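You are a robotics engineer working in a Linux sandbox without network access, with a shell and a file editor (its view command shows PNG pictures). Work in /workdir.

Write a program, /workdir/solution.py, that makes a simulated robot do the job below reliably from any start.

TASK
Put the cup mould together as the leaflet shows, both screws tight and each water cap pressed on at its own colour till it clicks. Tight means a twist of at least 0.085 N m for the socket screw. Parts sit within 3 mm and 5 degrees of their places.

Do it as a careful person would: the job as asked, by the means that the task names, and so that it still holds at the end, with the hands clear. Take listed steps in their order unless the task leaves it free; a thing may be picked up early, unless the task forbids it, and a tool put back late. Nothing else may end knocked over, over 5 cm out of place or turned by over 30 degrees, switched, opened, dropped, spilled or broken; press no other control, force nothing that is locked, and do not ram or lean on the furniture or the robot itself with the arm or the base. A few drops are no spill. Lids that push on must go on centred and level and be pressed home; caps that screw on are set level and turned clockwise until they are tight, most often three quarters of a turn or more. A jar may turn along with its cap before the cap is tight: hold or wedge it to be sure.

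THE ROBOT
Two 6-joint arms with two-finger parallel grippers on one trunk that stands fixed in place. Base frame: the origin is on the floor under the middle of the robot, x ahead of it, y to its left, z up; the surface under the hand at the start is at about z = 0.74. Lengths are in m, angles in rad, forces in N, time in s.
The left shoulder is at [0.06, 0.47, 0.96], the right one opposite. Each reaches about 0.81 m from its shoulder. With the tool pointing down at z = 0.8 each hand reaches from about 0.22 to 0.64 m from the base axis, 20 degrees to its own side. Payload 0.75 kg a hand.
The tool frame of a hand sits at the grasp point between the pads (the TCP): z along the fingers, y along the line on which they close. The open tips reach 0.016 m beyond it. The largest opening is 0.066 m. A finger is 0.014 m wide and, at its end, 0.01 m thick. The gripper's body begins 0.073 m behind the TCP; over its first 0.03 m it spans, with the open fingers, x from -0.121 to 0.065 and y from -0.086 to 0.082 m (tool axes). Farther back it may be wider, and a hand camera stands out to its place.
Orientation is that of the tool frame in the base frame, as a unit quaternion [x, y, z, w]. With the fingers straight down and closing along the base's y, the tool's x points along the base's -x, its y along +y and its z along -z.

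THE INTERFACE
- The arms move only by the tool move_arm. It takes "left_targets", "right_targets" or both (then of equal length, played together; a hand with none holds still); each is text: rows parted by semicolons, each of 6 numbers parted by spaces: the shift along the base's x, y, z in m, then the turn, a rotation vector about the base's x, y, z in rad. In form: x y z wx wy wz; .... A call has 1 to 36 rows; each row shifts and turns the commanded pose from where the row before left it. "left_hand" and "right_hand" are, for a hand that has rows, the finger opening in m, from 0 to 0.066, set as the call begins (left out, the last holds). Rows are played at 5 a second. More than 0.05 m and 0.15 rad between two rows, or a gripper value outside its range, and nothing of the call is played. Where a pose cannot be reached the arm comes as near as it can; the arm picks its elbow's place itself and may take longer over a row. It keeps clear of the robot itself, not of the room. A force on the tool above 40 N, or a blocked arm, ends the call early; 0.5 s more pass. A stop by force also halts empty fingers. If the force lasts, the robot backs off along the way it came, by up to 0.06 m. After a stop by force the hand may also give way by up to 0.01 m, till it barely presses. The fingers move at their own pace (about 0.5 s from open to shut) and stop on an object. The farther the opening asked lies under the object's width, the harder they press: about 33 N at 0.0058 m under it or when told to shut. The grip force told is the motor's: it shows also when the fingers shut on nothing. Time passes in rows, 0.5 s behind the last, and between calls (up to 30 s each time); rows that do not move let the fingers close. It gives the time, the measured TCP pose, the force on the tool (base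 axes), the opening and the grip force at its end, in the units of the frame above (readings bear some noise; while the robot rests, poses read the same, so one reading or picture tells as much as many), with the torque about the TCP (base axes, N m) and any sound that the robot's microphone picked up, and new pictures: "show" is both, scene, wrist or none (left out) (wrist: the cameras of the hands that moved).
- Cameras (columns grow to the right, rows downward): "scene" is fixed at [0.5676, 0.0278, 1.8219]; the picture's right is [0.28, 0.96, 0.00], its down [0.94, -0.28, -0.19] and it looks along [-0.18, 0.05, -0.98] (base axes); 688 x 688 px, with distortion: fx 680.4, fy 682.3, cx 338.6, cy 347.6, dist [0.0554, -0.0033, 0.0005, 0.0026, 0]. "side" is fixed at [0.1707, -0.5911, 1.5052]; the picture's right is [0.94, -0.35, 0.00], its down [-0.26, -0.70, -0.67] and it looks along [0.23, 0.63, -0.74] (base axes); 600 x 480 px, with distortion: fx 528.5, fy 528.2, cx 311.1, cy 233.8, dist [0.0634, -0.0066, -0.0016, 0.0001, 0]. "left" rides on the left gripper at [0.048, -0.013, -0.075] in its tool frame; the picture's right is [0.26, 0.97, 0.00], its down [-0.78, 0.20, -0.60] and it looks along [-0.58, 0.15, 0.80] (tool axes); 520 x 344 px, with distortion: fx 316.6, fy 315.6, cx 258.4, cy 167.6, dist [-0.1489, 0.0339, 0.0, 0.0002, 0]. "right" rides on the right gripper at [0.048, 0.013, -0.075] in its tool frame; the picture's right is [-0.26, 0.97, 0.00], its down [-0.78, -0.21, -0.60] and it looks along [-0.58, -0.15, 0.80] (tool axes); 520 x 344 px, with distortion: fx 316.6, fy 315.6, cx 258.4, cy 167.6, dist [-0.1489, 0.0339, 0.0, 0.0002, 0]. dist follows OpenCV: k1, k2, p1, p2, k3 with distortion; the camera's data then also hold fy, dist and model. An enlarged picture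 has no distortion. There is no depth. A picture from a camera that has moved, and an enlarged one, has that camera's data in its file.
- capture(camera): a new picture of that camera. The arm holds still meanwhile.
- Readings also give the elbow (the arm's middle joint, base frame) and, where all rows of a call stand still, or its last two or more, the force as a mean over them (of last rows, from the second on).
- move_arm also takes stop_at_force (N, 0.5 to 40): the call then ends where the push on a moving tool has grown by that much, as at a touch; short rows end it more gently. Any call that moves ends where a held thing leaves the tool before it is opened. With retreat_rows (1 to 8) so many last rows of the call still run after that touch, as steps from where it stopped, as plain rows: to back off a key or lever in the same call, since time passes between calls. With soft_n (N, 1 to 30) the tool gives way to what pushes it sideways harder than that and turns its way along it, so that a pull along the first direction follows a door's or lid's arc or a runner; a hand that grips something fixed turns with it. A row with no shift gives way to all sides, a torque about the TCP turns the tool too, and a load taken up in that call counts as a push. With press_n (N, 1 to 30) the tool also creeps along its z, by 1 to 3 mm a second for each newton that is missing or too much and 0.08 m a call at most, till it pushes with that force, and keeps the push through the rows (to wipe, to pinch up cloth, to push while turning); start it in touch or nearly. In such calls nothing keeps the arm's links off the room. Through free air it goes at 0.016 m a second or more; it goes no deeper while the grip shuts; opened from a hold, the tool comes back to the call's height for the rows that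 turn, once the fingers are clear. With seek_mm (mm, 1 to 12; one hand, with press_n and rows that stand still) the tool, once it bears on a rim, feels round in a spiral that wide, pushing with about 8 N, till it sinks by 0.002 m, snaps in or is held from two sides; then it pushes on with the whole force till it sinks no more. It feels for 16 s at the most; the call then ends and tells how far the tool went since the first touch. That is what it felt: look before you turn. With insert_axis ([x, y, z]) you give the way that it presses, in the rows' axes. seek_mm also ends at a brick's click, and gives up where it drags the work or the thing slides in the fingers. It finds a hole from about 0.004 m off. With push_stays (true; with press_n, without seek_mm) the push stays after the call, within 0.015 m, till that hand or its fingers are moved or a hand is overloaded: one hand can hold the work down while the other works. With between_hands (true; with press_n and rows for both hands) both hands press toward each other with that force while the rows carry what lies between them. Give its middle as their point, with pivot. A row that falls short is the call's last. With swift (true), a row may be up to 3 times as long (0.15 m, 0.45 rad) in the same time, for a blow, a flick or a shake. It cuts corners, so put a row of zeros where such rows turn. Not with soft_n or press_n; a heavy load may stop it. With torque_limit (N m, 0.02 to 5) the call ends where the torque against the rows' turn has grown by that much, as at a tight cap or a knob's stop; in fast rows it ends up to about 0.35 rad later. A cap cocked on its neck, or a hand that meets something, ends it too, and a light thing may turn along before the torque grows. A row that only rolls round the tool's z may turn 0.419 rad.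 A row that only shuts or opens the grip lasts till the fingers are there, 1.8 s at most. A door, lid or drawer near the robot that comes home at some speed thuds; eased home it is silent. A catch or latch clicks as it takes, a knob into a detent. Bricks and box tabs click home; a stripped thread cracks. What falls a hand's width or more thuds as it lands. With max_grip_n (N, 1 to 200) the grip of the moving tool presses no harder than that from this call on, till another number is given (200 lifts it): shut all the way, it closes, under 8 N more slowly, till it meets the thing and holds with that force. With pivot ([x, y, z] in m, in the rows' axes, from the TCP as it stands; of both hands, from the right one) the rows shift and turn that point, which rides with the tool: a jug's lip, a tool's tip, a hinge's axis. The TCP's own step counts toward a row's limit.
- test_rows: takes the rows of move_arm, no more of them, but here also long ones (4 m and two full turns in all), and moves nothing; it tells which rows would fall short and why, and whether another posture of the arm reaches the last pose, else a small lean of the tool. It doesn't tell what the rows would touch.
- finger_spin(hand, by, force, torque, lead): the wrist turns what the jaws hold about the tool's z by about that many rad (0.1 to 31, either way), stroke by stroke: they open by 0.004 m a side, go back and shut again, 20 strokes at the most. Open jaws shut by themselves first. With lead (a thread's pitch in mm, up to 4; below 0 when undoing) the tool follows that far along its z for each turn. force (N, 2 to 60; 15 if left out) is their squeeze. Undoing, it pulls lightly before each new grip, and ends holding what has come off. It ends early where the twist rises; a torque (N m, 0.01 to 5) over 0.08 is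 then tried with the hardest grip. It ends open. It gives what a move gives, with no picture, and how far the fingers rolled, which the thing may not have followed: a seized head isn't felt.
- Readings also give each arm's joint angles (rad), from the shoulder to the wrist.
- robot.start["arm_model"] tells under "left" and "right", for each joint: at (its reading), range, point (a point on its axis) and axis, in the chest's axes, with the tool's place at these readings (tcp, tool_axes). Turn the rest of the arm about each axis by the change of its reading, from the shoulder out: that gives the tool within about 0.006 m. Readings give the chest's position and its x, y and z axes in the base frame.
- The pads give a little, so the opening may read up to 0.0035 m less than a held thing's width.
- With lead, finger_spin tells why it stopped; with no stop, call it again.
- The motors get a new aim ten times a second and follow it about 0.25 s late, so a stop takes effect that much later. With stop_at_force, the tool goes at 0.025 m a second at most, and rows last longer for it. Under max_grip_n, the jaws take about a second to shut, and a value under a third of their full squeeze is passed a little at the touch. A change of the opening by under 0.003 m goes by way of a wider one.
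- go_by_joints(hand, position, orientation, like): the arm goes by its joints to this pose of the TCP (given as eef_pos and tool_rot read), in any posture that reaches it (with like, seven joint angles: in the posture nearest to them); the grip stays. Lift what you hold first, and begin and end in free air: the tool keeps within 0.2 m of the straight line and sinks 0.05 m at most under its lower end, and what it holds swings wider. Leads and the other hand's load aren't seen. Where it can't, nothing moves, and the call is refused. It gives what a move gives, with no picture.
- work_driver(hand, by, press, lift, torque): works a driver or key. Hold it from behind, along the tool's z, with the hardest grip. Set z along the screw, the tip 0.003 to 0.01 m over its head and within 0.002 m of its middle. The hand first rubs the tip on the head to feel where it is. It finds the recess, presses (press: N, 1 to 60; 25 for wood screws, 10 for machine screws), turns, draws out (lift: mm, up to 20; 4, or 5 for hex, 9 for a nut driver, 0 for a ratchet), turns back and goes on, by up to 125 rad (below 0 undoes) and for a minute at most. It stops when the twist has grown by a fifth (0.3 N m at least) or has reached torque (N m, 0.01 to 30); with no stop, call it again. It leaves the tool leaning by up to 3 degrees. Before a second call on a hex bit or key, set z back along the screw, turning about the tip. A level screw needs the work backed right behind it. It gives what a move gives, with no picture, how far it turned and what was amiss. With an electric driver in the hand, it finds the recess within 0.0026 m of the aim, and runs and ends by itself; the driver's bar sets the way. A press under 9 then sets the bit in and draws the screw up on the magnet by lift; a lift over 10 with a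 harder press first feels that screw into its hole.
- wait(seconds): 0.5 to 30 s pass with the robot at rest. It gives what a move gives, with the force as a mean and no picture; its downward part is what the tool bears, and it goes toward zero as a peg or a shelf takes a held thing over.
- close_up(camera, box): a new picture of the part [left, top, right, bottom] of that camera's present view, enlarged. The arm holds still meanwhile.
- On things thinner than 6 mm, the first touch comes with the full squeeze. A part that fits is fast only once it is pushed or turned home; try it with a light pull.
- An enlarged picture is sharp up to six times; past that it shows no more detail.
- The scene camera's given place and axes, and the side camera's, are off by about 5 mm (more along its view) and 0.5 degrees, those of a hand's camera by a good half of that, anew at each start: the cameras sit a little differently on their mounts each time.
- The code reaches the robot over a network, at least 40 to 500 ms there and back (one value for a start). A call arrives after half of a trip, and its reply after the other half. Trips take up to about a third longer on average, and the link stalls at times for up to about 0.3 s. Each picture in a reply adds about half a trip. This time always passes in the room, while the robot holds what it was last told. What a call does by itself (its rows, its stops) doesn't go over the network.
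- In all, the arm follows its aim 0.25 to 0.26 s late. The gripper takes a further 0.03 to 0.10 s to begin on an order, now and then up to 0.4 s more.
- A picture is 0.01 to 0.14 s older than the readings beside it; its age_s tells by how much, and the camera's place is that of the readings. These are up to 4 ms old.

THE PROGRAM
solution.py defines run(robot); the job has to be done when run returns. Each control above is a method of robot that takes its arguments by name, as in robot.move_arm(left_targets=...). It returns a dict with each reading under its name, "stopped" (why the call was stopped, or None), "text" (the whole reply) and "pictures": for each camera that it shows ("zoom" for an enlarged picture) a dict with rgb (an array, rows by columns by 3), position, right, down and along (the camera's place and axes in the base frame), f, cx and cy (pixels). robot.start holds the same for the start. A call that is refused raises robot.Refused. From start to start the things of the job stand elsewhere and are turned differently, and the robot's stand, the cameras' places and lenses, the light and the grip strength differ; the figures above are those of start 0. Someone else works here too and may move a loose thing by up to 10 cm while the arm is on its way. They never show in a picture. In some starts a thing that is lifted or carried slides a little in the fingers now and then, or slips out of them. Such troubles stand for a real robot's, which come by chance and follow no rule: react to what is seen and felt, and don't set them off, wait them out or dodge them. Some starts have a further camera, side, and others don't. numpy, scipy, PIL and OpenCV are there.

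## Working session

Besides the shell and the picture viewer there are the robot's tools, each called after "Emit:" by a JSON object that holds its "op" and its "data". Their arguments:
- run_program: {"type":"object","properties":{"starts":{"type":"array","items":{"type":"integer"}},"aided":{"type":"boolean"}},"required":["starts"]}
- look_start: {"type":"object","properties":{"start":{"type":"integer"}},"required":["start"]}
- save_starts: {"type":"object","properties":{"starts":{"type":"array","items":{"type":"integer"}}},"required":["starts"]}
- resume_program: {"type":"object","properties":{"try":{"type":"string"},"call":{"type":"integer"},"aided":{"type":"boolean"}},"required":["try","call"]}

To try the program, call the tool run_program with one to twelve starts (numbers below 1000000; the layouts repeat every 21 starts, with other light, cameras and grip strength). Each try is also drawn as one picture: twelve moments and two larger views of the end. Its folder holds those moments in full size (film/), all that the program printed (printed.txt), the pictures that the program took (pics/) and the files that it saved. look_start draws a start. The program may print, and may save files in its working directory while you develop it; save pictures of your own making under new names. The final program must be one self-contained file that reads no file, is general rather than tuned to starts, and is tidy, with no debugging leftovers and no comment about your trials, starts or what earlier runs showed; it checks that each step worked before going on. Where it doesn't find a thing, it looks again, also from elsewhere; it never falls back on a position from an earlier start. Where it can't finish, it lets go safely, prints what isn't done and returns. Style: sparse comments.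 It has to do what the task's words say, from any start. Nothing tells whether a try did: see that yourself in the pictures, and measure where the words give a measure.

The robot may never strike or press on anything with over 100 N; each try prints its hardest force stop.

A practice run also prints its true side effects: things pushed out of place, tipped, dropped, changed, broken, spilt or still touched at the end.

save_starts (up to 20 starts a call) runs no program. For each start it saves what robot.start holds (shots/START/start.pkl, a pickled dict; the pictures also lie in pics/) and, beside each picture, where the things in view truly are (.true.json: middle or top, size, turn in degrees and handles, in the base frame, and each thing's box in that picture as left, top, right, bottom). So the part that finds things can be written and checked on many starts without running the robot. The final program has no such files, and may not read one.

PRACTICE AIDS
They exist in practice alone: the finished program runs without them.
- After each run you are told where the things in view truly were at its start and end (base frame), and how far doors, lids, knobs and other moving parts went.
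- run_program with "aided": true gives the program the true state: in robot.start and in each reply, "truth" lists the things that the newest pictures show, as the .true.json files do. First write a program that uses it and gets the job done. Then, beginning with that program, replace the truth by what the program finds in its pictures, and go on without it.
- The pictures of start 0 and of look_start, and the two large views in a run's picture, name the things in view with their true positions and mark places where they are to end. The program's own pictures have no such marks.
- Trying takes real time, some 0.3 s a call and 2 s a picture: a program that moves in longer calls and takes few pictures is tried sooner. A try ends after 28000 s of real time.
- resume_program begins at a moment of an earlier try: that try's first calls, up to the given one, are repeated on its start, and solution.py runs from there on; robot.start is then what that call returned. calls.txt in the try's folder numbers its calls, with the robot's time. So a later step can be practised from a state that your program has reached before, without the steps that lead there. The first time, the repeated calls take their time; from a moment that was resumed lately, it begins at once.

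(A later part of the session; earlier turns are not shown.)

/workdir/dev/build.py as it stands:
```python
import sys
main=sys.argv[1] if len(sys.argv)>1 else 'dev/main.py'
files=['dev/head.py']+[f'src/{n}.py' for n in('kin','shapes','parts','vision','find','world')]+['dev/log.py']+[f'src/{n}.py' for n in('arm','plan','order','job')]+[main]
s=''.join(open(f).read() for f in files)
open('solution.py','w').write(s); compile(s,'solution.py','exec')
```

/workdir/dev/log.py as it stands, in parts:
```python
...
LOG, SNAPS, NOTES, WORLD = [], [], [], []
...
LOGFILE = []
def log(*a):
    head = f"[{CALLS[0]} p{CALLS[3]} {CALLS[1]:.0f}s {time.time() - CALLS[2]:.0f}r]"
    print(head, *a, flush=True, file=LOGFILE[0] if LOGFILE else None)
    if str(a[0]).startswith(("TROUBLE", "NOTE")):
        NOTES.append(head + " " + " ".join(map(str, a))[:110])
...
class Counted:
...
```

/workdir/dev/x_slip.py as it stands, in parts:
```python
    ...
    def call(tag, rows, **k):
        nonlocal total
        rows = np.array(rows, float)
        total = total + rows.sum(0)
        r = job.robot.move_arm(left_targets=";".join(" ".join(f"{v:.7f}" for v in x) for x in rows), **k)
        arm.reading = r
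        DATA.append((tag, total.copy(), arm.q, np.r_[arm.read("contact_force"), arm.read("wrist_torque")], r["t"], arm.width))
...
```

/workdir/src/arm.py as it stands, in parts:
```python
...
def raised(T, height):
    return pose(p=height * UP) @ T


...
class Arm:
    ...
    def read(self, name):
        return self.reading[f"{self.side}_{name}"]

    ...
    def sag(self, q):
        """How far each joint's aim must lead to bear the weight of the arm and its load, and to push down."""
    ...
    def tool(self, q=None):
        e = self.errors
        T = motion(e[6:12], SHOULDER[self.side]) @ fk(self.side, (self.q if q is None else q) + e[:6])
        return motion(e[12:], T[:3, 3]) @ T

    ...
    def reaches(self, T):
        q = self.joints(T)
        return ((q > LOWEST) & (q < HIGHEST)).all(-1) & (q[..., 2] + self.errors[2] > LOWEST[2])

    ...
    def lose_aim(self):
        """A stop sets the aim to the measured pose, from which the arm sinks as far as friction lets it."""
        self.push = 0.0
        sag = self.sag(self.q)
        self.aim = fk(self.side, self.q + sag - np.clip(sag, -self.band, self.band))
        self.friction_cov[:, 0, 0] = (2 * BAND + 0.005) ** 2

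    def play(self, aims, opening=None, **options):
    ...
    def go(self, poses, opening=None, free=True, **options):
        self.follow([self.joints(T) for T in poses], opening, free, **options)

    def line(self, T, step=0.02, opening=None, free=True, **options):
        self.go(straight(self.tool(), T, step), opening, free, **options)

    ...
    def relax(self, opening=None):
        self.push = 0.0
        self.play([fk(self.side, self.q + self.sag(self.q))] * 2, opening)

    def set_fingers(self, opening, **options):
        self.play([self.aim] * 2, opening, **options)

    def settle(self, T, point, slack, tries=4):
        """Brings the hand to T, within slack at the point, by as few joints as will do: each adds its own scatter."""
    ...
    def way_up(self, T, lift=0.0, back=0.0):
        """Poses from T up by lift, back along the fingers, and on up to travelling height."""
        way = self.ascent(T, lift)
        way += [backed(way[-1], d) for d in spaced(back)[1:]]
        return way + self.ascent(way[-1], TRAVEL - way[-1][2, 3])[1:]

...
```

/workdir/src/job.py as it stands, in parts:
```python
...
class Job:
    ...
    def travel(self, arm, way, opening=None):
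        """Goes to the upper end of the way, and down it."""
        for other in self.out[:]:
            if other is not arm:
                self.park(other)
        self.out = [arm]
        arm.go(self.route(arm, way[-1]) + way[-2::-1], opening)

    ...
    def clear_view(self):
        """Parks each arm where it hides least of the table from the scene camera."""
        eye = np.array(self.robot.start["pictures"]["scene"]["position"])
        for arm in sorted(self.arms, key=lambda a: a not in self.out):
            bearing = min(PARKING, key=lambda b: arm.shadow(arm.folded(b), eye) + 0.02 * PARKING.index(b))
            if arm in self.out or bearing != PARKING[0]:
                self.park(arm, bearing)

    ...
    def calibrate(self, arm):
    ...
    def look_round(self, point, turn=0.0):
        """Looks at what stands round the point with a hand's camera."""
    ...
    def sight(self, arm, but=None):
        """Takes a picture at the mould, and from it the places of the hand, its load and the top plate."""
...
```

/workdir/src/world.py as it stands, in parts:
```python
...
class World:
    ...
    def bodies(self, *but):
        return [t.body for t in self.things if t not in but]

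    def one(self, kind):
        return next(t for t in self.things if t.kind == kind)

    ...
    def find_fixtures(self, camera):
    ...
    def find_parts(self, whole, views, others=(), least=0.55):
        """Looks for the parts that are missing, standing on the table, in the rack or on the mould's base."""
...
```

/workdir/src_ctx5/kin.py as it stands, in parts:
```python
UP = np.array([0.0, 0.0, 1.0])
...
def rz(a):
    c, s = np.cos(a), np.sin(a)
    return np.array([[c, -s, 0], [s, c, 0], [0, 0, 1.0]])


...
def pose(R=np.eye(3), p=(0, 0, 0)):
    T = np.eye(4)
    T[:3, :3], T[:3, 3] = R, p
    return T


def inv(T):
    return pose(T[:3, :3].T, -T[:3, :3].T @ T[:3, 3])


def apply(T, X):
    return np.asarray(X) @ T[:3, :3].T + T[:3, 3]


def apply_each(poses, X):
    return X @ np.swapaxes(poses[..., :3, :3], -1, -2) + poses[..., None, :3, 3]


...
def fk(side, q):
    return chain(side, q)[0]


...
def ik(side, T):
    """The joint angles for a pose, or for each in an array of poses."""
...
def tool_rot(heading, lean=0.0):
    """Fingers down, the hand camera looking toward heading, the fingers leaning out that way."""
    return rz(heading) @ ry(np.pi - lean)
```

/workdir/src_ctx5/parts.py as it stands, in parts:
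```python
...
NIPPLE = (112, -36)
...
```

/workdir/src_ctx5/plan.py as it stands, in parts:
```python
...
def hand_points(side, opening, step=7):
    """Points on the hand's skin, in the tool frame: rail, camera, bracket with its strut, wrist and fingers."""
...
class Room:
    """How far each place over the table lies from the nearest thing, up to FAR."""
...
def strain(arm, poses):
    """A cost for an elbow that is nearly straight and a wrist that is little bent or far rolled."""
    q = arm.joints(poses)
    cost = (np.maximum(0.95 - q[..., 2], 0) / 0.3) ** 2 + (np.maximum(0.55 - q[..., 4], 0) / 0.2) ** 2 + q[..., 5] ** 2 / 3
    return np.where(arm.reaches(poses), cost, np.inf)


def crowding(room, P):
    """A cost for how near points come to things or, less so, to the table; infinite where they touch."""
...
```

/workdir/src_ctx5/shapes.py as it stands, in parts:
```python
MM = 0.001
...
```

```bash
cd /workdir; cat src/vision.py src/find.py
```

```text
class View:
    """A picture with its lens; T is the camera's pose in the base frame."""

    def __init__(self, picture):
        self.rgb = picture["rgb"]
        self.h, self.w = self.rgb.shape[:2]
        self.light = cv2.GaussianBlur(self.rgb.astype(np.float32) ** 2 / 256, (0, 0), 0.6)
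        self.img = np.sqrt(np.sqrt(self.light) + 0.5) * 64
        self.f = np.array([picture["f"], picture.get("fy", picture["f"])])
        self.c = np.array([picture["cx"], picture["cy"]])
        self.dist = picture.get("dist", np.zeros(5))
        axes = np.c_[picture["right"], picture["down"], picture["along"]]
        self.T = pose(Rotation.from_matrix(axes).as_matrix(), picture["position"])
        self.cache = {}
        self.white = np.ones(3)

    def pixels(self, X):
        """Pixels of points given in the camera's own frame."""
        xy = X[..., :2] / np.maximum(X[..., 2:], 1e-4)
        x, y = xy[..., :1], xy[..., 1:]
        r2 = np.minimum(x * x + y * y, 2.0)
        k1, k2, p1, p2 = self.dist[:4]
        shear = np.concatenate([2 * p1 * x * y + p2 * (r2 + 2 * x * x), p1 * (r2 + 2 * y * y) + 2 * p2 * x * y], -1)
        return (xy * (1 + k1 * r2 + k2 * r2 * r2) + shear) * self.f + self.c

    def project(self, X):
        return self.pixels(apply(inv(self.T), X))

    def within(self, uv, margin=3):
        return ((uv > margin) & (uv < (self.w - 1 - margin, self.h - 1 - margin))).all(-1)

    def sample(self, uv, img=None):
        uv = uv.astype(np.float32)
        return cv2.remap(self.img if img is None else img, uv[..., 0], uv[..., 1], cv2.INTER_LINEAR,
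                         borderMode=cv2.BORDER_REPLICATE)

    def ridges(self, slack):
        """Per edge direction, how clear an edge lies within about slack pixels."""
        if slack not in self.cache:
            self.cache[slack] = ridge_maps(self.img, slack)
        return self.cache[slack]


def ridge_maps(img, slack):
    gx, gy = cv2.Sobel(img, -1, 1, 0) / 8, cv2.Sobel(img, -1, 0, 1) / 8
    xx, xy, yy = (gx * gx).sum(2), (gx * gy).sum(2), (gy * gy).sum(2)
    disc = cv2.getStructuringElement(cv2.MORPH_ELLIPSE, (2 * (slack // 2) + 1,) * 2)
    maps = []
    for a in np.arange(8) * np.pi / 8:
        c, s = np.float32(np.cos(a)), np.float32(np.sin(a))
        across = np.maximum(xx * c * c + 2 * xy * c * s + yy * s * s, 0)
        g = np.maximum(np.sqrt(across) - 2 * np.sqrt(np.maximum(xx + yy - across, 0)) - 0.7, 0)
        maps.append(cv2.GaussianBlur(cv2.dilate(g / (g + 4), disc), (0, 0), 0.3 + 0.4 * slack))
    return np.array(maps)


def direction_bins(n):
    return np.round(np.arctan2(n[..., 1], n[..., 0]) * 8 / np.pi).astype(int) % 8


def hidden(X, eye, bodies):
    """Which of the points X the bodies, (solids, pose) pairs, hide from the eye."""
    out = np.zeros(len(X), bool)
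    D = eye - X
    for solids, T in bodies:
        back = inv(T)
        for s in solids:
            C = apply(T, (s.lo + s.hi) / 2) - X
            t = np.clip((C * D).sum(1) / (D * D).sum(1), 0, 1)
            near = ~out & (((C - t[:, None] * D) ** 2).sum(1) < ((s.hi - s.lo) ** 2).sum() / 4)
            if near.any():
                out[near] = s.hides(apply(back, X[near]), apply(back, eye))
    return out


def outline(view, solids, T, others=(), spacing=4.0, margin=3):
    """Points and directions, in the body's own frame, of the edges that the camera sees."""
    eye = view.T[:3, 3]
    own = apply(inv(T), eye)
    E = np.vstack([c for s in solids
                   for c in s.curves(own, spacing * np.linalg.norm(own - (s.lo + s.hi) / 2) / view.f[0])])
    X = apply(T, E[:, :3])
    seen = view.within(view.project(X), margin) & (apply(inv(view.T), X)[:, 2] > 0.01)
    seen[seen] = ~hidden(X[seen], eye, [(solids, T), *others])
    return E[seen]


def pixels_and_normals(view, E, T):
    C = inv(view.T) @ T
    uv = view.pixels(apply(C, E[:, :3]))
    d = view.pixels(apply(C, E[:, :3] + 1e-4 * E[:, 3:])) - uv
    d /= np.linalg.norm(d, axis=1)[:, None] + 1e-12
    return uv, np.c_[-d[:, 1], d[:, 0]]


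def nearest_edges(view, uv, n, reach):
    """Signed distance to the likeliest edge from each point, and how clear that edge is (0 to 1)."""
    s = np.arange(-2 * reach - 2, 2 * reach + 3) / 2
    line = uv[:, None] + s[None, :, None] * n[:, None]
    t = 1.5 * np.c_[n[:, 1], -n[:, 0]][:, None]
    left, middle, right = (view.sample(line + k * t, view.light) for k in (-1, 0, 1))
    mean = (left + middle + right) / 3
    across = np.linalg.norm(mean[:, 2:] - mean[:, :-2], axis=2)
    g = np.maximum(across - np.linalg.norm(right - left, axis=2)[:, 1:-1] / 3, 0)
    s, peak = s[2:-2], g[:, 1:-1]
    contrast = peak * 16 / (mean[:, 2:-2].mean(2) + 1) ** 0.75
    clear = contrast / (contrast + 8)
    merit = np.where((peak >= g[:, :-2]) & (peak > g[:, 2:]) & (contrast > 2), clear, 0)
    merit = merit * np.exp(-(s / (0.8 * reach)) ** 2)
    i, k = np.arange(len(uv)), merit.argmax(1)
    a, b, c = g[i, k], g[i, k + 1], g[i, k + 2]
    fine = np.clip(0.5 * (a - c) / np.minimum(a - 2 * b + c, -1e-6), -0.5, 0.5)
    return s[k] + fine / 2, np.where(merit[i, k] > 0, clear[i, k], 0)


def shift_scores(view, E, T, shifts, slack):
    """How well the outline lies on edges for each of the shifts (base axes)."""
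    bins = direction_bins(pixels_and_normals(view, E, T)[1])
    X, maps = apply(inv(view.T) @ T, E[:, :3]), view.ridges(slack)
    scores = []
    for part in np.array_split(shifts @ view.T[:3, :3], 1 + len(shifts) * len(E) // 300000):
        uv = view.pixels((X + part[:, None]).astype(np.float32))
        u, v = np.clip(uv + 0.5, 0, (view.w - 1, view.h - 1)).astype(int).transpose(2, 0, 1)
        scores.append((maps[bins, v, u] * view.within(uv, 0)).mean(1))
    return np.concatenate(scores)


def grid(*axes):
    """All combinations of offsets; each axis is (direction, half range, step)."""
    values = [np.arange(-int(half / step), int(half / step) + 1) * step for _, half, step in axes]
    return np.stack(np.meshgrid(*values), -1).reshape(-1, len(axes)) @ np.array([a[0] for a in axes])


def motion(x, pivot):
    R = rot(x[3:])
    return pose(R, pivot + x[:3] - R @ pivot)


def scene_outline(view, bodies, fixed, spacing):
    """The seen edges of all bodies, in the base frame."""
    out = [np.zeros((0, 6))]
    for i, (solids, T) in enumerate(bodies):
        E = outline(view, solids, T, [*bodies[:i], *bodies[i + 1:], *fixed], spacing)
        out.append(np.c_[apply(T, E[:, :3]), E[:, 3:] @ T[:3, :3].T])
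    return np.vstack(out)


def align(view, bodies, fixed, pivot, spread, reaches=(6, 4, 3, 2, 2), start=np.zeros(6), spacing=3.0):
    """Moves the bodies as one till their edges lie on the picture's.

    spread is the prior: six deviations (shift, turn about the pivot), or a matrix whose columns are
    the likely errors. Gives the motion, the share of edges found, and the motion's covariance."""
    B = np.diag(spread) if np.ndim(spread) == 1 else spread
    u = np.linalg.lstsq(B, start, rcond=None)[0]
    share, H, E = 0.0, np.eye(B.shape[1]), None
    for k, reach in enumerate(reaches):
        D = motion(B @ u, pivot)
        if E is None or k == len(reaches) - 2:
            E = scene_outline(view, [(s, D @ T) for s, T in bodies], fixed, spacing)
            E = np.c_[apply(inv(D), E[:, :3]), E[:, 3:] @ D[:3, :3]]
        if len(E) < 8:
            break
        uv, n = pixels_and_normals(view, E, D)
        d, w = nearest_edges(view, uv, n, reach)
        X, eps = apply(D, E[:, :3]), 1e-5
        slope = np.stack([((view.project(X + e * eps) - uv) * n).sum(1) / eps for e in np.eye(3)], 1)
        J = np.c_[slope, np.cross(X - apply(D, pivot), slope)] @ B
        step = np.zeros_like(u)
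        for _ in range(5):
            weight = w / (1 + ((d - J @ step) / (0.1 + reach / 4)) ** 2)
            H = (J.T * weight) @ J + np.eye(len(u))
            step = np.linalg.solve(H, J.T @ (weight * d) - u)
        u = u + step
        share = np.mean((w > 0.25) & (np.abs(d - J @ step) < 0.9))
    return motion(B @ u, pivot), share, B @ np.linalg.inv(H) @ B.T




AREA = np.array([(0.16, -0.66), (0.84, 0.68)])
X, Y = np.eye(3)[:2]


def plan_view(view, height, step):
    """Where a grid of points at this height over the table lies in the picture, and the grid's x and y."""
    x, y = (np.arange(a, b, step) for a, b in AREA.T)
    return view.project(np.stack([*np.meshgrid(x, y), np.full((len(y), len(x)), TABLE + height)], -1)), x, y


def best_places(maps, x, y, points, channels, count):
    """Slides and turns a flat pattern over the maps; channels(yaw) tells which map each of its points reads."""
    step = x[1] - x[0]
    pad = int(np.abs(points[:, :2]).max() * 1.5 / step)
    maps = np.pad(maps, ((0, 0), (pad, pad), (pad, pad)))
    best, yaw = np.zeros((2, len(y), len(x)), np.float32)
    for a in np.radians(np.arange(-90, 90, 3)):
        score = np.zeros_like(best)
        for (i, j, _), k in zip(np.round(points @ rz(a).T / step).astype(int) + pad, channels(a)):
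            score += maps[k, j:j + len(y), i:i + len(x)]
        yaw[score > best] = a
        best = np.maximum(best, score)
    out = []
    for _ in range(count):
        j, i = np.unravel_index(best.argmax(), best.shape)
        out.append(pose(rz(yaw[j, i]), (x[i], y[j], TABLE)))
        cv2.circle(best, (int(i), int(j)), int(0.025 / step), 0, -1)
    return out


def flat_search(view, solid, count):
    """Likely poses, but for half a turn, of a flat-topped body on the table."""
    uv, x, y = plan_view(view, solid.hi[2], 0.002)
    E = np.vstack(solid.curves(UP, 0.006))
    E = E[E[:, 2] > solid.hi[2] - 1e-6]
    maps = ridge_maps(view.sample(uv), 2) * view.within(uv)
    return best_places(maps, x, y, E[:, :3], lambda a: direction_bins(E[:, 3:] @ rz(a + np.pi / 2).T), count)


def table_colour(view, hiding=()):
    points = grid((X, 0.2, 0.01), (Y, 0.6, 0.01)) + (0.47, 0, TABLE)
    uv = view.project(points)
    seen = view.within(uv) & ~hidden(points, view.T[:3, 3], hiding)
    return np.median(view.sample(uv[None], view.rgb)[0, seen] if seen.any() else view.rgb.reshape(-1, 3), 0) + 1.0


def tint(view, uv):
    """How much warmer (red over blue) and redder (red over green) than the table the picture is there."""
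    r, g, b = np.moveaxis((view.sample(uv, view.rgb) + 1.0) / view.white, -1, 0)
    return (r - b) / (r + b), (r - g) / (r + g)


def find_key(view):
    handle = SHAPES["key"][0]
    uv, x, y = plan_view(view, handle.hi[2] - 0.004, 0.002)
    warm, red = tint(view, uv)
    orange = (warm > 0.3) & (warm > 1.3 * red) & (red > 0.1) & view.within(uv)
    inside = grid((X, 0.037, 0.004), (Y, 0.005, 0.005))
    around = np.vstack([grid((X, 0.037, 0.004)) + s * 0.018 * Y for s in (1, -1)])
    maps = np.array([orange, -0.5 * orange], np.float32)
    return best_places(maps, x, y, np.vstack([inside, around]), lambda a: [0] * len(inside) + [1] * len(around), 1)[0]


def find_leaflet(view, base):
    """The sheet stands behind the mould, and is brighter than what lies around it."""
    sheet = SHAPES["leaflet"][0]
    E = np.vstack(sheet.curves(UP, 0.02))
    inward = np.cross(np.cross(*sheet.lines[:2, 1] - sheet.lines[:2, 0]), E[:, 3:])
    inward /= np.linalg.norm(inward, axis=1)[:, None]
    grey = np.log(view.rgb.mean(2, dtype=np.float32) + 10)
    shifts = grid((base[:3, 0], 0.16, 0.004), (base[:3, 1], 0.12, 0.004))
    best = (-np.inf, None)
    for a in np.radians(np.arange(-30, 31, 2)):
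        T = base @ pose(rz(a), 0.27 * Y)
        inner, outer = (view.project((apply(T, E[:, :3] + k * inward) + shifts[:, None]).astype(np.float32))
                        for k in (0.003, -0.015))
        score = (np.minimum(view.sample(inner, grey) - view.sample(outer, grey), 0.4) * view.within(outer)).sum(1)
        best = max(best, (score.max(), pose(p=shifts[score.argmax()]) @ T), key=lambda b: b[0])
    return best[1]


def clearest(views, point):
    """The view in which the point lies farthest from the border."""
    def room(view):
        uv = view.project(point)
        return min(*uv, *((view.w, view.h) - uv))
    return max(views, key=room)


def pixel_size(view, point):
    return np.linalg.norm(view.T[:3, 3] - point) / view.f[0]


def match(view, solids, T, others):
    """How well a body's edges show (0 to 1), how much of it is in sight, and its tint."""
    spacing = min(4.0, 0.003 / pixel_size(view, T[:3, 3]))
    E = outline(view, solids, T, others, spacing)
    if len(E) < 8:
        return 0.0, 0.0, (0.0, 0.0)
    sight = len(E) / len(outline(view, solids, T, (), spacing, -1e4))
    colour = [float(c.mean()) for c in tint(view, pixels_and_normals(view, E, T)[0][None])]
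    return float(shift_scores(view, E, T, np.zeros((1, 3)), 2)[0]), sight, colour


def cell_search(view, solids, T, half):
    """The best place for the body within half of T on its plane, and its score."""
    size = pixel_size(view, T[:3, 3])
    E = outline(view, solids, T, (), max(4.0, np.linalg.norm(solids[0].hi - solids[0].lo) / size / 12), -1e4)
    shifts = grid((X, half + size, 3 * size), (Y, half + size, 3 * size))
    scores = shift_scores(view, E, T, shifts, 4)
    return scores.max(), pose(p=shifts[scores.argmax()]) @ T


def slide(view, solids, T, others, reach=5):
    """The pose on its plane in which the body fits the picture best."""
    turn = 1e-6 if isinstance(solids[0], Turned) and T[2, 2] > 0.9 else 0.05
    spread = [0.004, 0.004, 1e-6, 1e-6, 1e-6, turn]
    return align(view, [(solids, T)], others, T[:3, 3], spread, (reach, 4, 3, 2, 2))[0] @ T
```

```bash
cd /workdir; cat dev/x_slip.py; cat dev/L; grep -n "tighten\|turned\|shut\|rests" runs/015_start6/log.txt | sed -n '1,12p;50,110p' | cut -c1-220
```

```text
DATA = []


def jitter(job, arm):
    T = pose(tool_rot(-0.7, 0.3), (0.46, 0.1, 0.89))
    job.travel(arm, [T], OPEN)
    arm.line(raised(T, -0.02), 0.005)
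    total = np.zeros(6)

    def call(tag, rows, **k):
        nonlocal total
        rows = np.array(rows, float)
        total = total + rows.sum(0)
        r = job.robot.move_arm(left_targets=";".join(" ".join(f"{v:.7f}" for v in x) for x in rows), **k)
        arm.reading = r
        DATA.append((tag, total.copy(), arm.q, np.r_[arm.read("contact_force"), arm.read("wrist_torque")], r["t"], arm.width))
    z, e = np.zeros(6), np.eye(6)
    DATA.append(("aim", arm.aim.copy(), arm.sag(arm.q), arm.band.copy()))
    for _ in range(10): call("zero", [z, z])
    for _ in range(12): call("tiny", [1e-6 * e[0], z])
    for k in range(6): call("fingers", [z, z], left_hand=[0.0, 0.03][k % 2])
    for _ in range(30): call("down", [-0.0005 * e[2], z])
    for _ in range(50): call("up", [0.0005 * e[2], z])
    for _ in range(24): call("x", [0.0005 * e[0], z])
    for _ in range(24): call("y", [0.0005 * e[1], z])
    for _ in range(24): call("wz", [0.002 * e[5], z])
    for _ in range(24): call("wx", [0.002 * e[3], z])
    for k in range(20): call("bf", [(-1) ** k * 0.03 * e[2], z])
    for k in range(20): call("bf slow", [(-1) ** k * 0.003 * e[2]] * 10 + [z] * 4)
    for k in range(20): call("bf ease", [(-1) ** k * 0.03 * e[2] * 0.5 ** (i + 1) for i in range(10)] + [z] * 2)
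    for k in range(20): call("bf x", [(-1) ** k * 0.02 * e[0], z])
    call("back", [-total])
    arm.line(T, 0.01)


class Slip(Job):
    def withdraw(self, arm):
        if arm.load and self.testing:
            self.testing = False
            kind = arm.load.kind
            for rep in range(3):
                top = arm.tool()
                for push in (10, 14, 17, 20, 23, 26, 29, 32):
                    try:
                        arm.rub(arm.held()[:3, 3], push, 0)
                        arm.play([arm.aim] * 4)
                    except Stop as s:
                        log("NOTE stop", s)
                        break
                    dz = (arm.tool() - top)[2, 3] * 1e3
                    log("  push", kind, push, round(dz, 2), arm.read("contact_force"), arm.width, arm.read("gripper_force"))
                    if dz < -5:
                        break
                arm.line(raised(arm.tool(), -0.003), 0.0005, free=False)
                arm.play([arm.aim] * 4)
                log("NOTE slid", kind, round((arm.tool() - top)[2, 3] * 1e3, 1), arm.read("contact_force"), arm.read("gripper_force"))
                arm.relax()
                arm.relax(0.03)
                arm.line(raised(top, 0.012), 0.004)
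                arm.line(top, 0.001)
                arm.play([arm.aim] * 4)
                log("NOTE free", kind, arm.read("contact_force"))
                arm.settle(top, top[:3, 3], SNUG)
                arm.relax(0)
            arm.relax(0.03)
            arm.load = None
            Job.withdraw(self, arm)
            raise Trouble("done")
        Job.withdraw(self, arm)


def run(robot):
    LOGFILE.append(open("log.txt", "w"))
    robot = Counted(robot)
    try:
        job = Slip(robot)
        job.testing = False
        WORLD.append(job.world)
        job.prepare()
        jitter(job, job.arms[0])
        pickle.dump(DATA, open("jit.pkl", "wb"))
        for kind in ("pillar", "screw"):
            HOLDS[kind] = [h for h in HOLDS[kind] if h.lean < 0.45 and abs(apply(h.tool, PINCH)[0]) < 0.001 and apply(h.tool, PINCH)[2] > {"pillar": 0.04, "screw": 0.02}[kind]]
            plans = []
            for thing in job.planner.waiting(kind):
                for s in job.planner.stances(job.world.bodies(thing), kind, thing.T, True):
                    plans += [(hold.cost + s.best(h).cost, thing, Plan(0, s.arm, hold, s.best(h), None)) for h, hold in enumerate(HOLDS[kind])]
            cost, thing, plan = min(plans, key=first)
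            log("NOTE", kind, cost, plan.hold.lean)
            if cost < np.inf:
                job.testing = True
                try:
                    job.take(thing, plan)
                except Trouble as t:
                    log("NOTE", t)
                    job.testing = False
                    job.free_hands()
    except Exception:
        traceback.print_exc(file=LOGFILE[0])
        NOTES.append(traceback.format_exc()[-300:])
    LOGFILE[0].close()
    print("\n".join(NOTES[-20:]))
#!/bin/bash
f=runs/$1/log.txt; [ -f $f ] || f=runs/$1/printed.txt
grep -v "TEXT [a-z]* joints allow a turn about the tool's z of: [^|]*$" $f | sed "s/[a-z]* joints allow a turn about the tool's z of: [^|]*//; s/  */ /g"
559:[457 p137 815s 1148r] tighten left 0.0 [  52.5 -127.5] [0.0041 0.     0.034 ]
562:[462 p138 827s 1166r]    rests [-0.5 -0.3 -2.1  1.8 -1.5 -0.5] [-0.7, 1.8, 6.8]
563:[463 p138 828s 1174r]    shut 0.0089 20.5 [0.01, 0.09, 0.04] [-0.3 -0.5 -1.5  1.8 -1.6 -2.5]
564:[464 p138 834s 1213r]    turned {} 2 False -179.0 0.0088 [7.2, -5.2, -4.6] [-0.1, 0.01, 0.04] [ 2.   1.6 -0.9 -6.7 -1.2 -0. ]
567:[471 p139 847s 1236r]    rests [-0.  -0.2 -1.3 -2.3  2.5  6.3] [3.3, -2.9, 11.4]
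570:[474 p139 852s 1248r] tighten left 0.0 [  52.5 -127.5] [0.0041 0.     0.034 ]
573:[479 p140 860s 1265r]    rests [ 0.1 -0.5 -1.   2.1  3.2  0.6] [1.8, -1.7, 8.2]
574:[480 p140 861s 1272r]    shut 0.009 20.8 [0.0, 0.02, 0.01] [ 0.1 -0.5 -1.   2.1  3.2  0.6]
575:[481 p140 867s 1311r]    turned {} 2 False -180.0 0.009 [4.6, -5.1, -4.4] [-0.05, -0.07, 0.06] [ 1.5  0.4 -0.6 -3.7 -4.8 -0. ]
578:[488 p141 880s 1329r]    rests [-0.2  0.8 -1.3  2.8  2.1  3.6] [1.1, -1.2, 8.6]
579:[489 p141 881s 1336r]    shut 0.0085 20.5 [0.01, 0.05, 0.01] [ 0.4  0.4 -0.7  1.5  0.6  3.6]
580:[490 p141 886s 1367r]    turned {} 2 False -179.0 0.0085 [4.7, -4.8, -5.5] [-0.09, -0.11, 0.0] [ 0.7 -0.  -0.8 -9.6 -6.1 -0. ]
645:[606 p154 1108s 1769r]    shut 0.0086 20.4 [-0.02, 0.04, 0.02] [-0.3  0.7 -2.1 -0.2  1.5  6.3]
647:[607 p154 1109s 1772r]    turned {'torque_limit': 0.06} 3 True -8.0 0.009 [-0.7, 0.7, -1.2] [-0.01, -0.09, -0.06] [-1.2  1.  -2.2  3.8  6.8 -0. ]
650:[614 p155 1117s 1788r]    rests [ 1.3  1.1 -1.3  2.4  2.5  3.9] [3.5, -3.0, 9.6]
651:[615 p155 1119s 1791r]    shut 0.0086 20.9 [0.03, 0.12, 0.01] [ 0.9  0.2 -0.9  0.5  0.3  6.8]
652:[616 p155 1121s 1796r]    turned {'torque_limit': 0.085} 3 False -45.0 0.0085 [5.2, -5.5, -2.7] [-0.08, -0.14, 0.03] [ 1.8 -1.6 -0.2 -3.7  1.5 -0. ]
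655:[623 p156 1131s 1809r]    rests [-0.3 -0.5 -0.8 -2.2  1.8 -3.6] [-3.5, 3.6, 3.8]
656:[624 p156 1132s 1813r]    shut 0.0087 20.9 [0.02, 0.06, -0.01] [-1.   0.1 -1.2  1.7  6.5  0.4]
657:[625 p156 1136s 1823r]    turned {'torque_limit': 0.11} 3 False -45.0 0.0087 [1.6, -2.4, -3.8] [-0.11, -0.01, 0.07] [-0.1  0.5 -0.8  6.7  9.   0. ]
660:[632 p157 1145s 1832r]    rests [-0.4  0.  -2.1  0.1  0.1  1.9] [2.1, -3.2, 9.7]
661:[633 p157 1146s 1834r]    shut 0.0085 20.8 [-0.11, -0.12, 0.02] [-0.4  0.  -2.1  0.1  0.2  3.9]
663:[634 p157 1148s 1838r]    turned {'torque_limit': 0.135} 3 True -12.0 0.009 [-1.2, 1.2, -1.1] [-0.05, -0.09, -0.07] [-1.2 -0.2 -1.8 -1.1  5.7  0. ]
666:[641 p158 1157s 1852r]    rests [-0.3  0.4 -0.8  3.9  3.   5.4] [-3.3, 2.2, 5.7]
667:[642 p158 1158s 1855r]    shut 0.0084 21.0 [-0.02, 0.06, 0.02] [-1.  -0.3 -0.8  3.9  3.   6.3]
668:[643 p158 1161s 1863r]    turned {'torque_limit': 0.16} 3 False -45.0 0.0085 [0.6, -1.2, -6.1] [-0.13, -0.18, 0.05] [-1.7  0.2 -0.5  5.   8.4  0. ]
673:[648 p159 1170s 1871r] tighten left 14.999999999999998 [  15. -105.] [0.0007 0.     0.0358]
676:[653 p160 1179s 1880r]    rests [-1.   1.1 -2.2  3.2 -2.5 -2.4] [-7.2, 8.4, 0.9]
677:[654 p160 1180s 1882r]    shut 0.0091 20.9 [-0.07, -0.16, -0.04] [-0.6  0.2 -1.8 -0.3 -3.8 -0.3]
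678:[655 p160 1184s 1896r]    turned {} 2 False -120.0 0.0086 [-10.4, 9.3, -0.5] [-0.03, -0.16, 0.02] [ 1.   0.  -1.3  1.3  1.3  0. ]
681:[662 p161 1197s 1910r]    rests [-1.2  0.6 -1.3  5.6 -1.5  0.5] [-7.7, 9.5, 5.5]
682:[663 p161 1198s 1913r]    shut 0.009 20.7 [0.07, -0.07, -0.01] [-1.4 -0.2 -1.7  3.2 -0.  -3.5]
683:[664 p161 1202s 1927r]    turned {} 2 False -120.0 0.0087 [-11.0, 10.1, 2.9] [-0.01, -0.14, 0.08] [  2.    0.4  -2.3   4.1 -12.6  -0. ]
686:[671 p162 1214s 1944r]    rests [-0.6  0.4 -1.4  5.1 -3.8  1. ] [3.1, -4.6, 7.8]
687:[672 p162 1215s 1948r]    shut 0.0088 21.2 [-0.17, -0.06, -0.02] [-0.8  0.5 -1.6  8.9 -3.4  3.5]
688:[673 p162 1219s 1967r]    turned {} 2 False -120.0 0.0088 [-8.8, 9.0, 1.2] [-0.08, -0.18, 0.05] [  2.1  -0.2  -2.2  -5.8 -11.5  -0. ]
691:[680 p163 1231s 1987r]    rests [-0.8  0.8 -2.5  6.8  4.9 -5. ] [5.1, -7.8, 9.0]
692:[681 p163 1232s 1992r]    shut 0.0085 21.1 [0.05, -0.02, -0.01] [-0.5  0.3 -2.2  3.2  2.2 -8.2]
693:[682 p163 1236s 2011r]    turned {} 2 False -120.0 0.0085 [-10.6, 9.9, 2.4] [-0.08, -0.15, 0.06] [ 1.9 -1.1 -2.   5.2 -2.7  0. ]
696:[689 p164 1247s 2023r]    rests [ 0.9 -0.1 -0.  -1.3 -1.8  2.7] [3.6, -3.4, -1.4]
697:[690 p164 1248s 2024r]    shut 0.0084 20.3 [0.09, 0.05, 0.01] [ 0.9 -0.1 -0.  -1.3 -1.8  2.7]
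698:[691 p164 1252s 2032r]    turned {} 2 False -120.0 0.0084 [-11.0, 10.0, 0.7] [-0.02, -0.2, 0.06] [ 0.6 -0.9 -1.1  3.1  8.9 -0. ]
701:[698 p165 1264s 2042r]    rests [ 1.8 -0.  -0.4 -5.4 -2.5  5. ] [-2.0, 0.3, 3.5]
702:[699 p165 1265s 2045r]    shut 0.0088 20.6 [0.15, 0.05, 0.06] [ 1.8  0.  -0.4 -4.4 -2.2  1.1]
703:[700 p165 1269s 2058r]    turned {} 2 False -120.0 0.0088 [-9.8, 8.5, -1.2] [-0.06, -0.21, 0.05] [ 1.2 -1.4 -2.1  5.5  4.6  0. ]
706:[707 p166 1281s 2069r]    rests [-0.2 -0.5 -1.9 -1.2 -0.5  3.8] [9.9, -11.4, -0.2]
707:[708 p166 1282s 2071r]    shut 0.0084 21.2 [0.12, 0.03, 0.03] [ 0.2 -0.3 -1.8  0.  -2.1  3.6]
708:[709 p166 1286s 2083r]    turned {} 2 False -120.0 0.0084 [-8.4, 9.3, 0.5] [-0.01, -0.22, 0.05] [ 1.5 -1.4 -1.8  0.4 -2.3 -0. ]
711:[716 p167 1298s 2100r]    rests [ -0.6  -1.1  -2.   -1.   -3.6 -14.1] [9.8, -13.2, 0.8]
712:[717 p167 1299s 2104r]    shut 0.0088 21.0 [-0.12, -0.18, -0.08] [ -1.   -0.4  -1.7  -1.1   1.9 -16.9]
713:[718 p167 1303s 2119r]    turned {} 2 False -120.0 0.0088 [-8.4, 7.8, 1.8] [-0.09, -0.2, 0.03] [ 1.  -0.7 -1.8 -3.1 -7.  -0. ]
716:[725 p168 1315s 2133r]    rests [-1.3 -1.6  0.6 -0.1 -1.2  2. ] [2.6, -3.5, -1.7]
717:[726 p168 1316s 2136r]    shut 0.0085 21.0 [0.0, -0.07, 0.01] [-0.7 -0.4  0.5  1.5 -0.   4.5]
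718:[727 p168 1320s 2150r]    turned {} 2 False -120.0 0.0085 [-7.8, 7.5, 0.4] [-0.03, -0.22, 0.08] [ 1.5  0.9 -0.7  4.8 -6.8 -0. ]
721:[734 p169 1332s 2168r]    rests [-0.2  0.9  2.5 -0.   0.6  1. ] [-5.9, 6.7, -1.7]
722:[735 p169 1334s 2170r]    shut 0.0079 21.1 [-0.04, -0.09, 0.0] [-0.6 -0.   2.9 -3.6  2.6 -0.6]
723:[736 p169 1338s 2178r]    turned {} 2 False -120.0 0.0077 [-8.7, 6.9, 1.8] [-0.07, -0.17, 0.05] [ 1.3  0.2  1.6 -2.2 -9.8 -0. ]
726:[743 p170 1349s 2194r]    rests [ 1.  -1.1  0.9 -5.3 -5.8 -3.1] [8.7, -10.2, 0.7]
727:[744 p170 1350s 2198r]    shut 0.0084 20.8 [0.16, 0.08, 0.04] [ 1.2 -1.5  0.3 -6.9 -6.9 -4.1]
728:[745 p170 1354s 2211r]    turned {} 2 False -120.0 0.0084 [-9.5, 8.1, -0.7] [-0.07, -0.22, 0.04] [-0.  -1.6 -0.9 -0.3  7.  -0. ]
731:[752 p171 1367s 2226r]    rests [-0.2 -0.7  1.8  2.  -0.7  3.3] [8.3, -10.6, 0.3]
732:[753 p171 1368s 2229r]    shut 0.0077 21.2 [0.13, 0.08, 0.03] [-0.2 -0.7  1.2  2.  -0.6  2.8]
733:[754 p171 1372s 2242r]    turned {} 2 False -120.0 0.0077 [-9.3, 8.6, 0.5] [-0.12, -0.16, 0.02] [ 0.3  0.7  0.2  4.3 -7.1 -0. ]
736:[761 p172 1383s 2258r]    rests [-1.7 -0.9 -2.1  0.4  4.5 -0.5] [4.1, -4.4, -0.8]
737:[762 p172 1384s 2260r]    shut 0.0084 20.5 [0.11, 0.13, 0.06] [-0.4 -0.3 -1.2 -2.3  1.4  1.2]
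738:[763 p172 1388s 2272r]    turned {} 2 False -120.0 0.0089 [-9.2, 8.0, -0.9] [-0.08, -0.15, 0.14] [ 0.  -1.6 -1.6  3.  -4.4 -0. ]
741:[770 p173 1400s 2284r]    rests [-0.   1.2 -1.3  2.2 -0.1  5.2] [5.4, -7.0, -2.6]
742:[771 p173 1402s 2285r]    shut 0.0087 21.1 [-0.09, -0.13, 0.0] [-0.4  1.3 -0.8  2.1  0.4  3.5]
743:[772 p173 1404s 2291r]    turned {'torque_limit': 0.06} 0 False -45.0 0.0087 [-9.2, 8.9, -0.2] [-0.05, -0.16, -0.02] [ 0.3  0.9 -1.1  2.1 -0.4 -0. ]
746:[779 p174 1414s 2302r]    rests [ 0.4 -0.4 -2.1 -2.8  1.6  4.3] [-8.0, 7.7, 1.0]
747:[780 p174 1415s 2305r]    shut 0.0086 20.8 [0.05, 0.03, -0.03] [ 0.5 -0.3 -2.1 -2.2  0.9  4.1]
748:[781 p174 1418s 2311r]    turned {'torque_limit': 0.085} 0 False -45.0 0.009 [-7.8, 7.1, -1.5] [-0.1, -0.2, 0.01] [ 0.3  1.2 -1.2  0.8  2.7  0. ]
751:[788 p175 1428s 2324r]    rests [-0.2 -0.5 -1.5 -1.3 -3.   2.7] [4.3, -4.5, 9.8]
```

```bash
cd /workdir; cat > dev/x_nip.py <<'EOF'


def nipple(job):
    world = job.world
    base = world.one("base").T
    best = (np.inf,)
    for s, arm in product((1, -1), job.arms):
        p = apply(base, (s * NIPPLE[0] * MM, NIPPLE[1] * MM, 0))
        for yaw in np.radians(np.arange(0, 360, 10)):
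            Ts = np.array([pose(tool_rot(yaw + d), p + (0.014 + 0.0153) * UP) for d in (0, -0.5)])
            c = strain(arm, np.array([Ts, raised(Ts, 0.06)])).max() + crowding(Room(world.bodies()), apply_each(raised(Ts, 0.012), hand_points(arm.side, 0.022, 14)).reshape(-1, 3)) if arm.reaches(Ts).all() else np.inf
            best = min(best, (c, arm, p, yaw), key=first)
    c, arm, p, yaw = best
    log("NOTE nipple", c, arm.side, p, yaw)

    def at(tip, x, d=0):
        R = tool_rot(yaw + d)
        return pose(R, p + (tip + 0.0153) * UP - R[:, 0] * x)

    def roll(tag, angle, n, **k):
        q0 = arm.q
        try:
            arm.play([arm.aim @ pose(rz(angle * (i + 1) / n)) for i in range(n)] + [arm.aim @ pose(rz(angle))] * 3, **k)
            s = "ran"
        except Stop as e:
            s = str(e)[-40:]
        log("  roll", tag, k, s, ((arm.q - q0) * 1e3).round(), arm.read("wrist_torque"), arm.read("contact_force"), arm.width, arm.read("gripper_force"),
            "lag", round((ik(arm.side, arm.aim) - arm.q)[5] * 1e3, 1))

    job.travel(arm, arm.way_up(at(0.05, 0)), 0.022)
    for tip, x in ((0.0145, 0.0005), (0.0222, 0.001)):
        for k in [{}, "open", {}] + [{"torque_limit": l} for l in (0.04, 0.06, 0.08, 0.1, 0.12, 0.15, 0.19)] + [{"max_grip_n": 12}, {"max_grip_n": 200}, "spin"]:
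            arm.line(at(0.034, x), 0.005)
            if k in ({}, "spin"):
                job.sight(arm)
            arm.line(at(tip + 0.002, x), 0.004)
            arm.settle(at(tip, x), p + 0.025 * UP, np.array([0.0006, 0.0006, 0.0006, 0.02, 0.02, 0.05]), 6)
            e = (inv(arm.tool()) @ np.r_[p + 0.025 * UP, 1])[:3] * 1e3
            if k == "open":
                roll("open", 0.4, 8)
            elif k == "spin":
                arm.relax()
                for a in (dict(torque=0.1, lead=0.01), dict(torque=0.2, lead=0.01), dict(lead=0.01)):
                    try:
                        arm.call(job.robot.finger_spin, hand=arm.side, by=1.0, force=60, **a)
                        log("  spin", a, arm.reading["stopped"], {k: v for k, v in arm.reading.items() if not k.startswith(("left", "right", "chest", "text", "pic"))})
                    except job.robot.Refused as r:
                        log("  refused", r)
                arm.lose_aim()
            else:
                arm.play([fk(arm.side, arm.q + arm.sag(arm.q))] * 2, 0, **({"max_grip_n": k["max_grip_n"]} if "max_grip_n" in k else {}))
                arm.set_fingers(0)
                roll(f"tip {tip} at {e.round(1)}", 0.4, 8, **k)
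            arm.set_fingers(0.022)
            arm.line(raised(arm.tool(), 0.02), 0.01, free=False)
    arm.go(arm.way_up(arm.tool())[1:])


def run(robot):
    LOGFILE.append(open("log.txt", "w"))
    robot = Counted(robot)
    try:
        job = Job(robot)
        WORLD.append(job.world)
        job.clear_view()
        job.world.find_parts(*job.world.find_fixtures("scene"))
        for arm in job.arms:
            job.calibrate(arm)
        nipple(job)
        key = job.world.one("key")
        for turn in (0, 0.9):
            job.look_round(key.T[:3, 3] + 0.04 * UP, turn)
    except Exception:
        traceback.print_exc(file=LOGFILE[0])
        NOTES.append(traceback.format_exc()[-300:])
    LOGFILE[0].close()
    print("\n".join(NOTES[-20:]))
EOF
python3 dev/build.py dev/x_nip.py; cat dev/mock.py | head -60
```

```text
# dry run of the job's logic: ideal arms, no real vision
import sys
exec(open('dev/p1.py').read().split("if __name__")[0]); exec(open('src/job.py').read())
GIVE=GIVE*0; BAND=BAND*1e-3
def align(view,bodies,fixed,pivot,spread,*a,**k): return np.eye(4),0.9,np.eye(6)*1e-8
def match(*a): return 0.8,1.0,(0,0)
Arm.locate=lambda *a,**k:0.9
Arm.calibrate_mount=lambda *a:None
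Arm.learn_friction=lambda *a:None
orub=Arm.rub
def rub(s,point,push,radius,shift=np.zeros(3)):
    orub(s,point,push,radius,shift)
    if s.load and radius>=0.001: s.line(raised(s.tool(),-0.006))
Arm.rub=rub
otake=Job.take
def take(s,thing,plan): s.robot.robot.w=plan.hold.width; otake(s,thing,plan)
Job.take=take
class Mock:
    Refused=RuntimeError
    def __init__(s,i,fails=()):
        s.start=pickle.load(open(f'shots/{i}/start.pkl','rb')); s.r=dict(s.start); s.r['text']=''; s.n=0; s.fails=fails; s.w=0.01
        s.aim={a:fk(a,np.delete(s.r[a+'_joint angles'],2)*JOINT_SIGN[a]) for a in('left','right')}
    def move_arm(s,**k):
        s.r=dict(s.r); s.n+=1; s.r['stopped']=None; s.r['pictures']={}
        for a in s.aim:
            if a+'_targets' in k:
                rows=k[a+'_targets'].split(';'); assert len(rows)<=36
                for row in rows:
                    x=np.array(row.split(),float); assert np.linalg.norm(x[:3])<=.05 and np.linalg.norm(x[3:])<=.15
                    s.aim[a]=motion(x,s.aim[a][:3,3])@s.aim[a]
                s.r['t']+=len(rows)*.2+.5
                s.r[a+'_joint angles']=np.insert(ik(a,s.aim[a])*JOINT_SIGN[a],2,0)
                if a+'_hand' in k:
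                    o=k[a+'_hand']; s.r[a+'_gripper_width']=o if o else (0.009 if 'tighten' in [f.name for f in traceback.extract_stack()] else s.w-.001)
                if k.get('torque_limit',9)<.12: s.r['stopped']='torque'
                if s.n in s.fails: s.r['stopped']='mock'; s.r[a+'_gripper_width']=0 if s.n%2 else s.r[a+'_gripper_width']
        return s.r
    def capture(s,camera): return {'pictures':{camera:s.start['pictures'][camera]}}
    def close_up(s,camera,box): return {'pictures':{'zoom':s.start['pictures'][camera]}}
i=int(sys.argv[1]); LOGFILE.append(open('my/mock.txt','w'))
robot=Counted(Mock(i,[int(a) for a in sys.argv[2:]])); job=Job(robot); WORLD.append(job.world); W0=mkworld(i)
def ff(s,camera): s.things=[Thing(t.kind,t.T) for t in W0.things]; s.red_side=1; return None,None
World.find_fixtures=ff
count=[0]
def fp(s,*a,**k):
    count[0]+=1
    if count[0]%6==0:
        for kind in s.missing():
            s.things.append(Thing(kind,next(t.T for t in W0.things if t.kind==kind and all(np.abs(u.T-t.T).max()>1e-3 for u in s.things if u.kind==kind))))
World.find_parts=fp
job.work(); print('\n'.join(NOTES)); print(CALLS)
```

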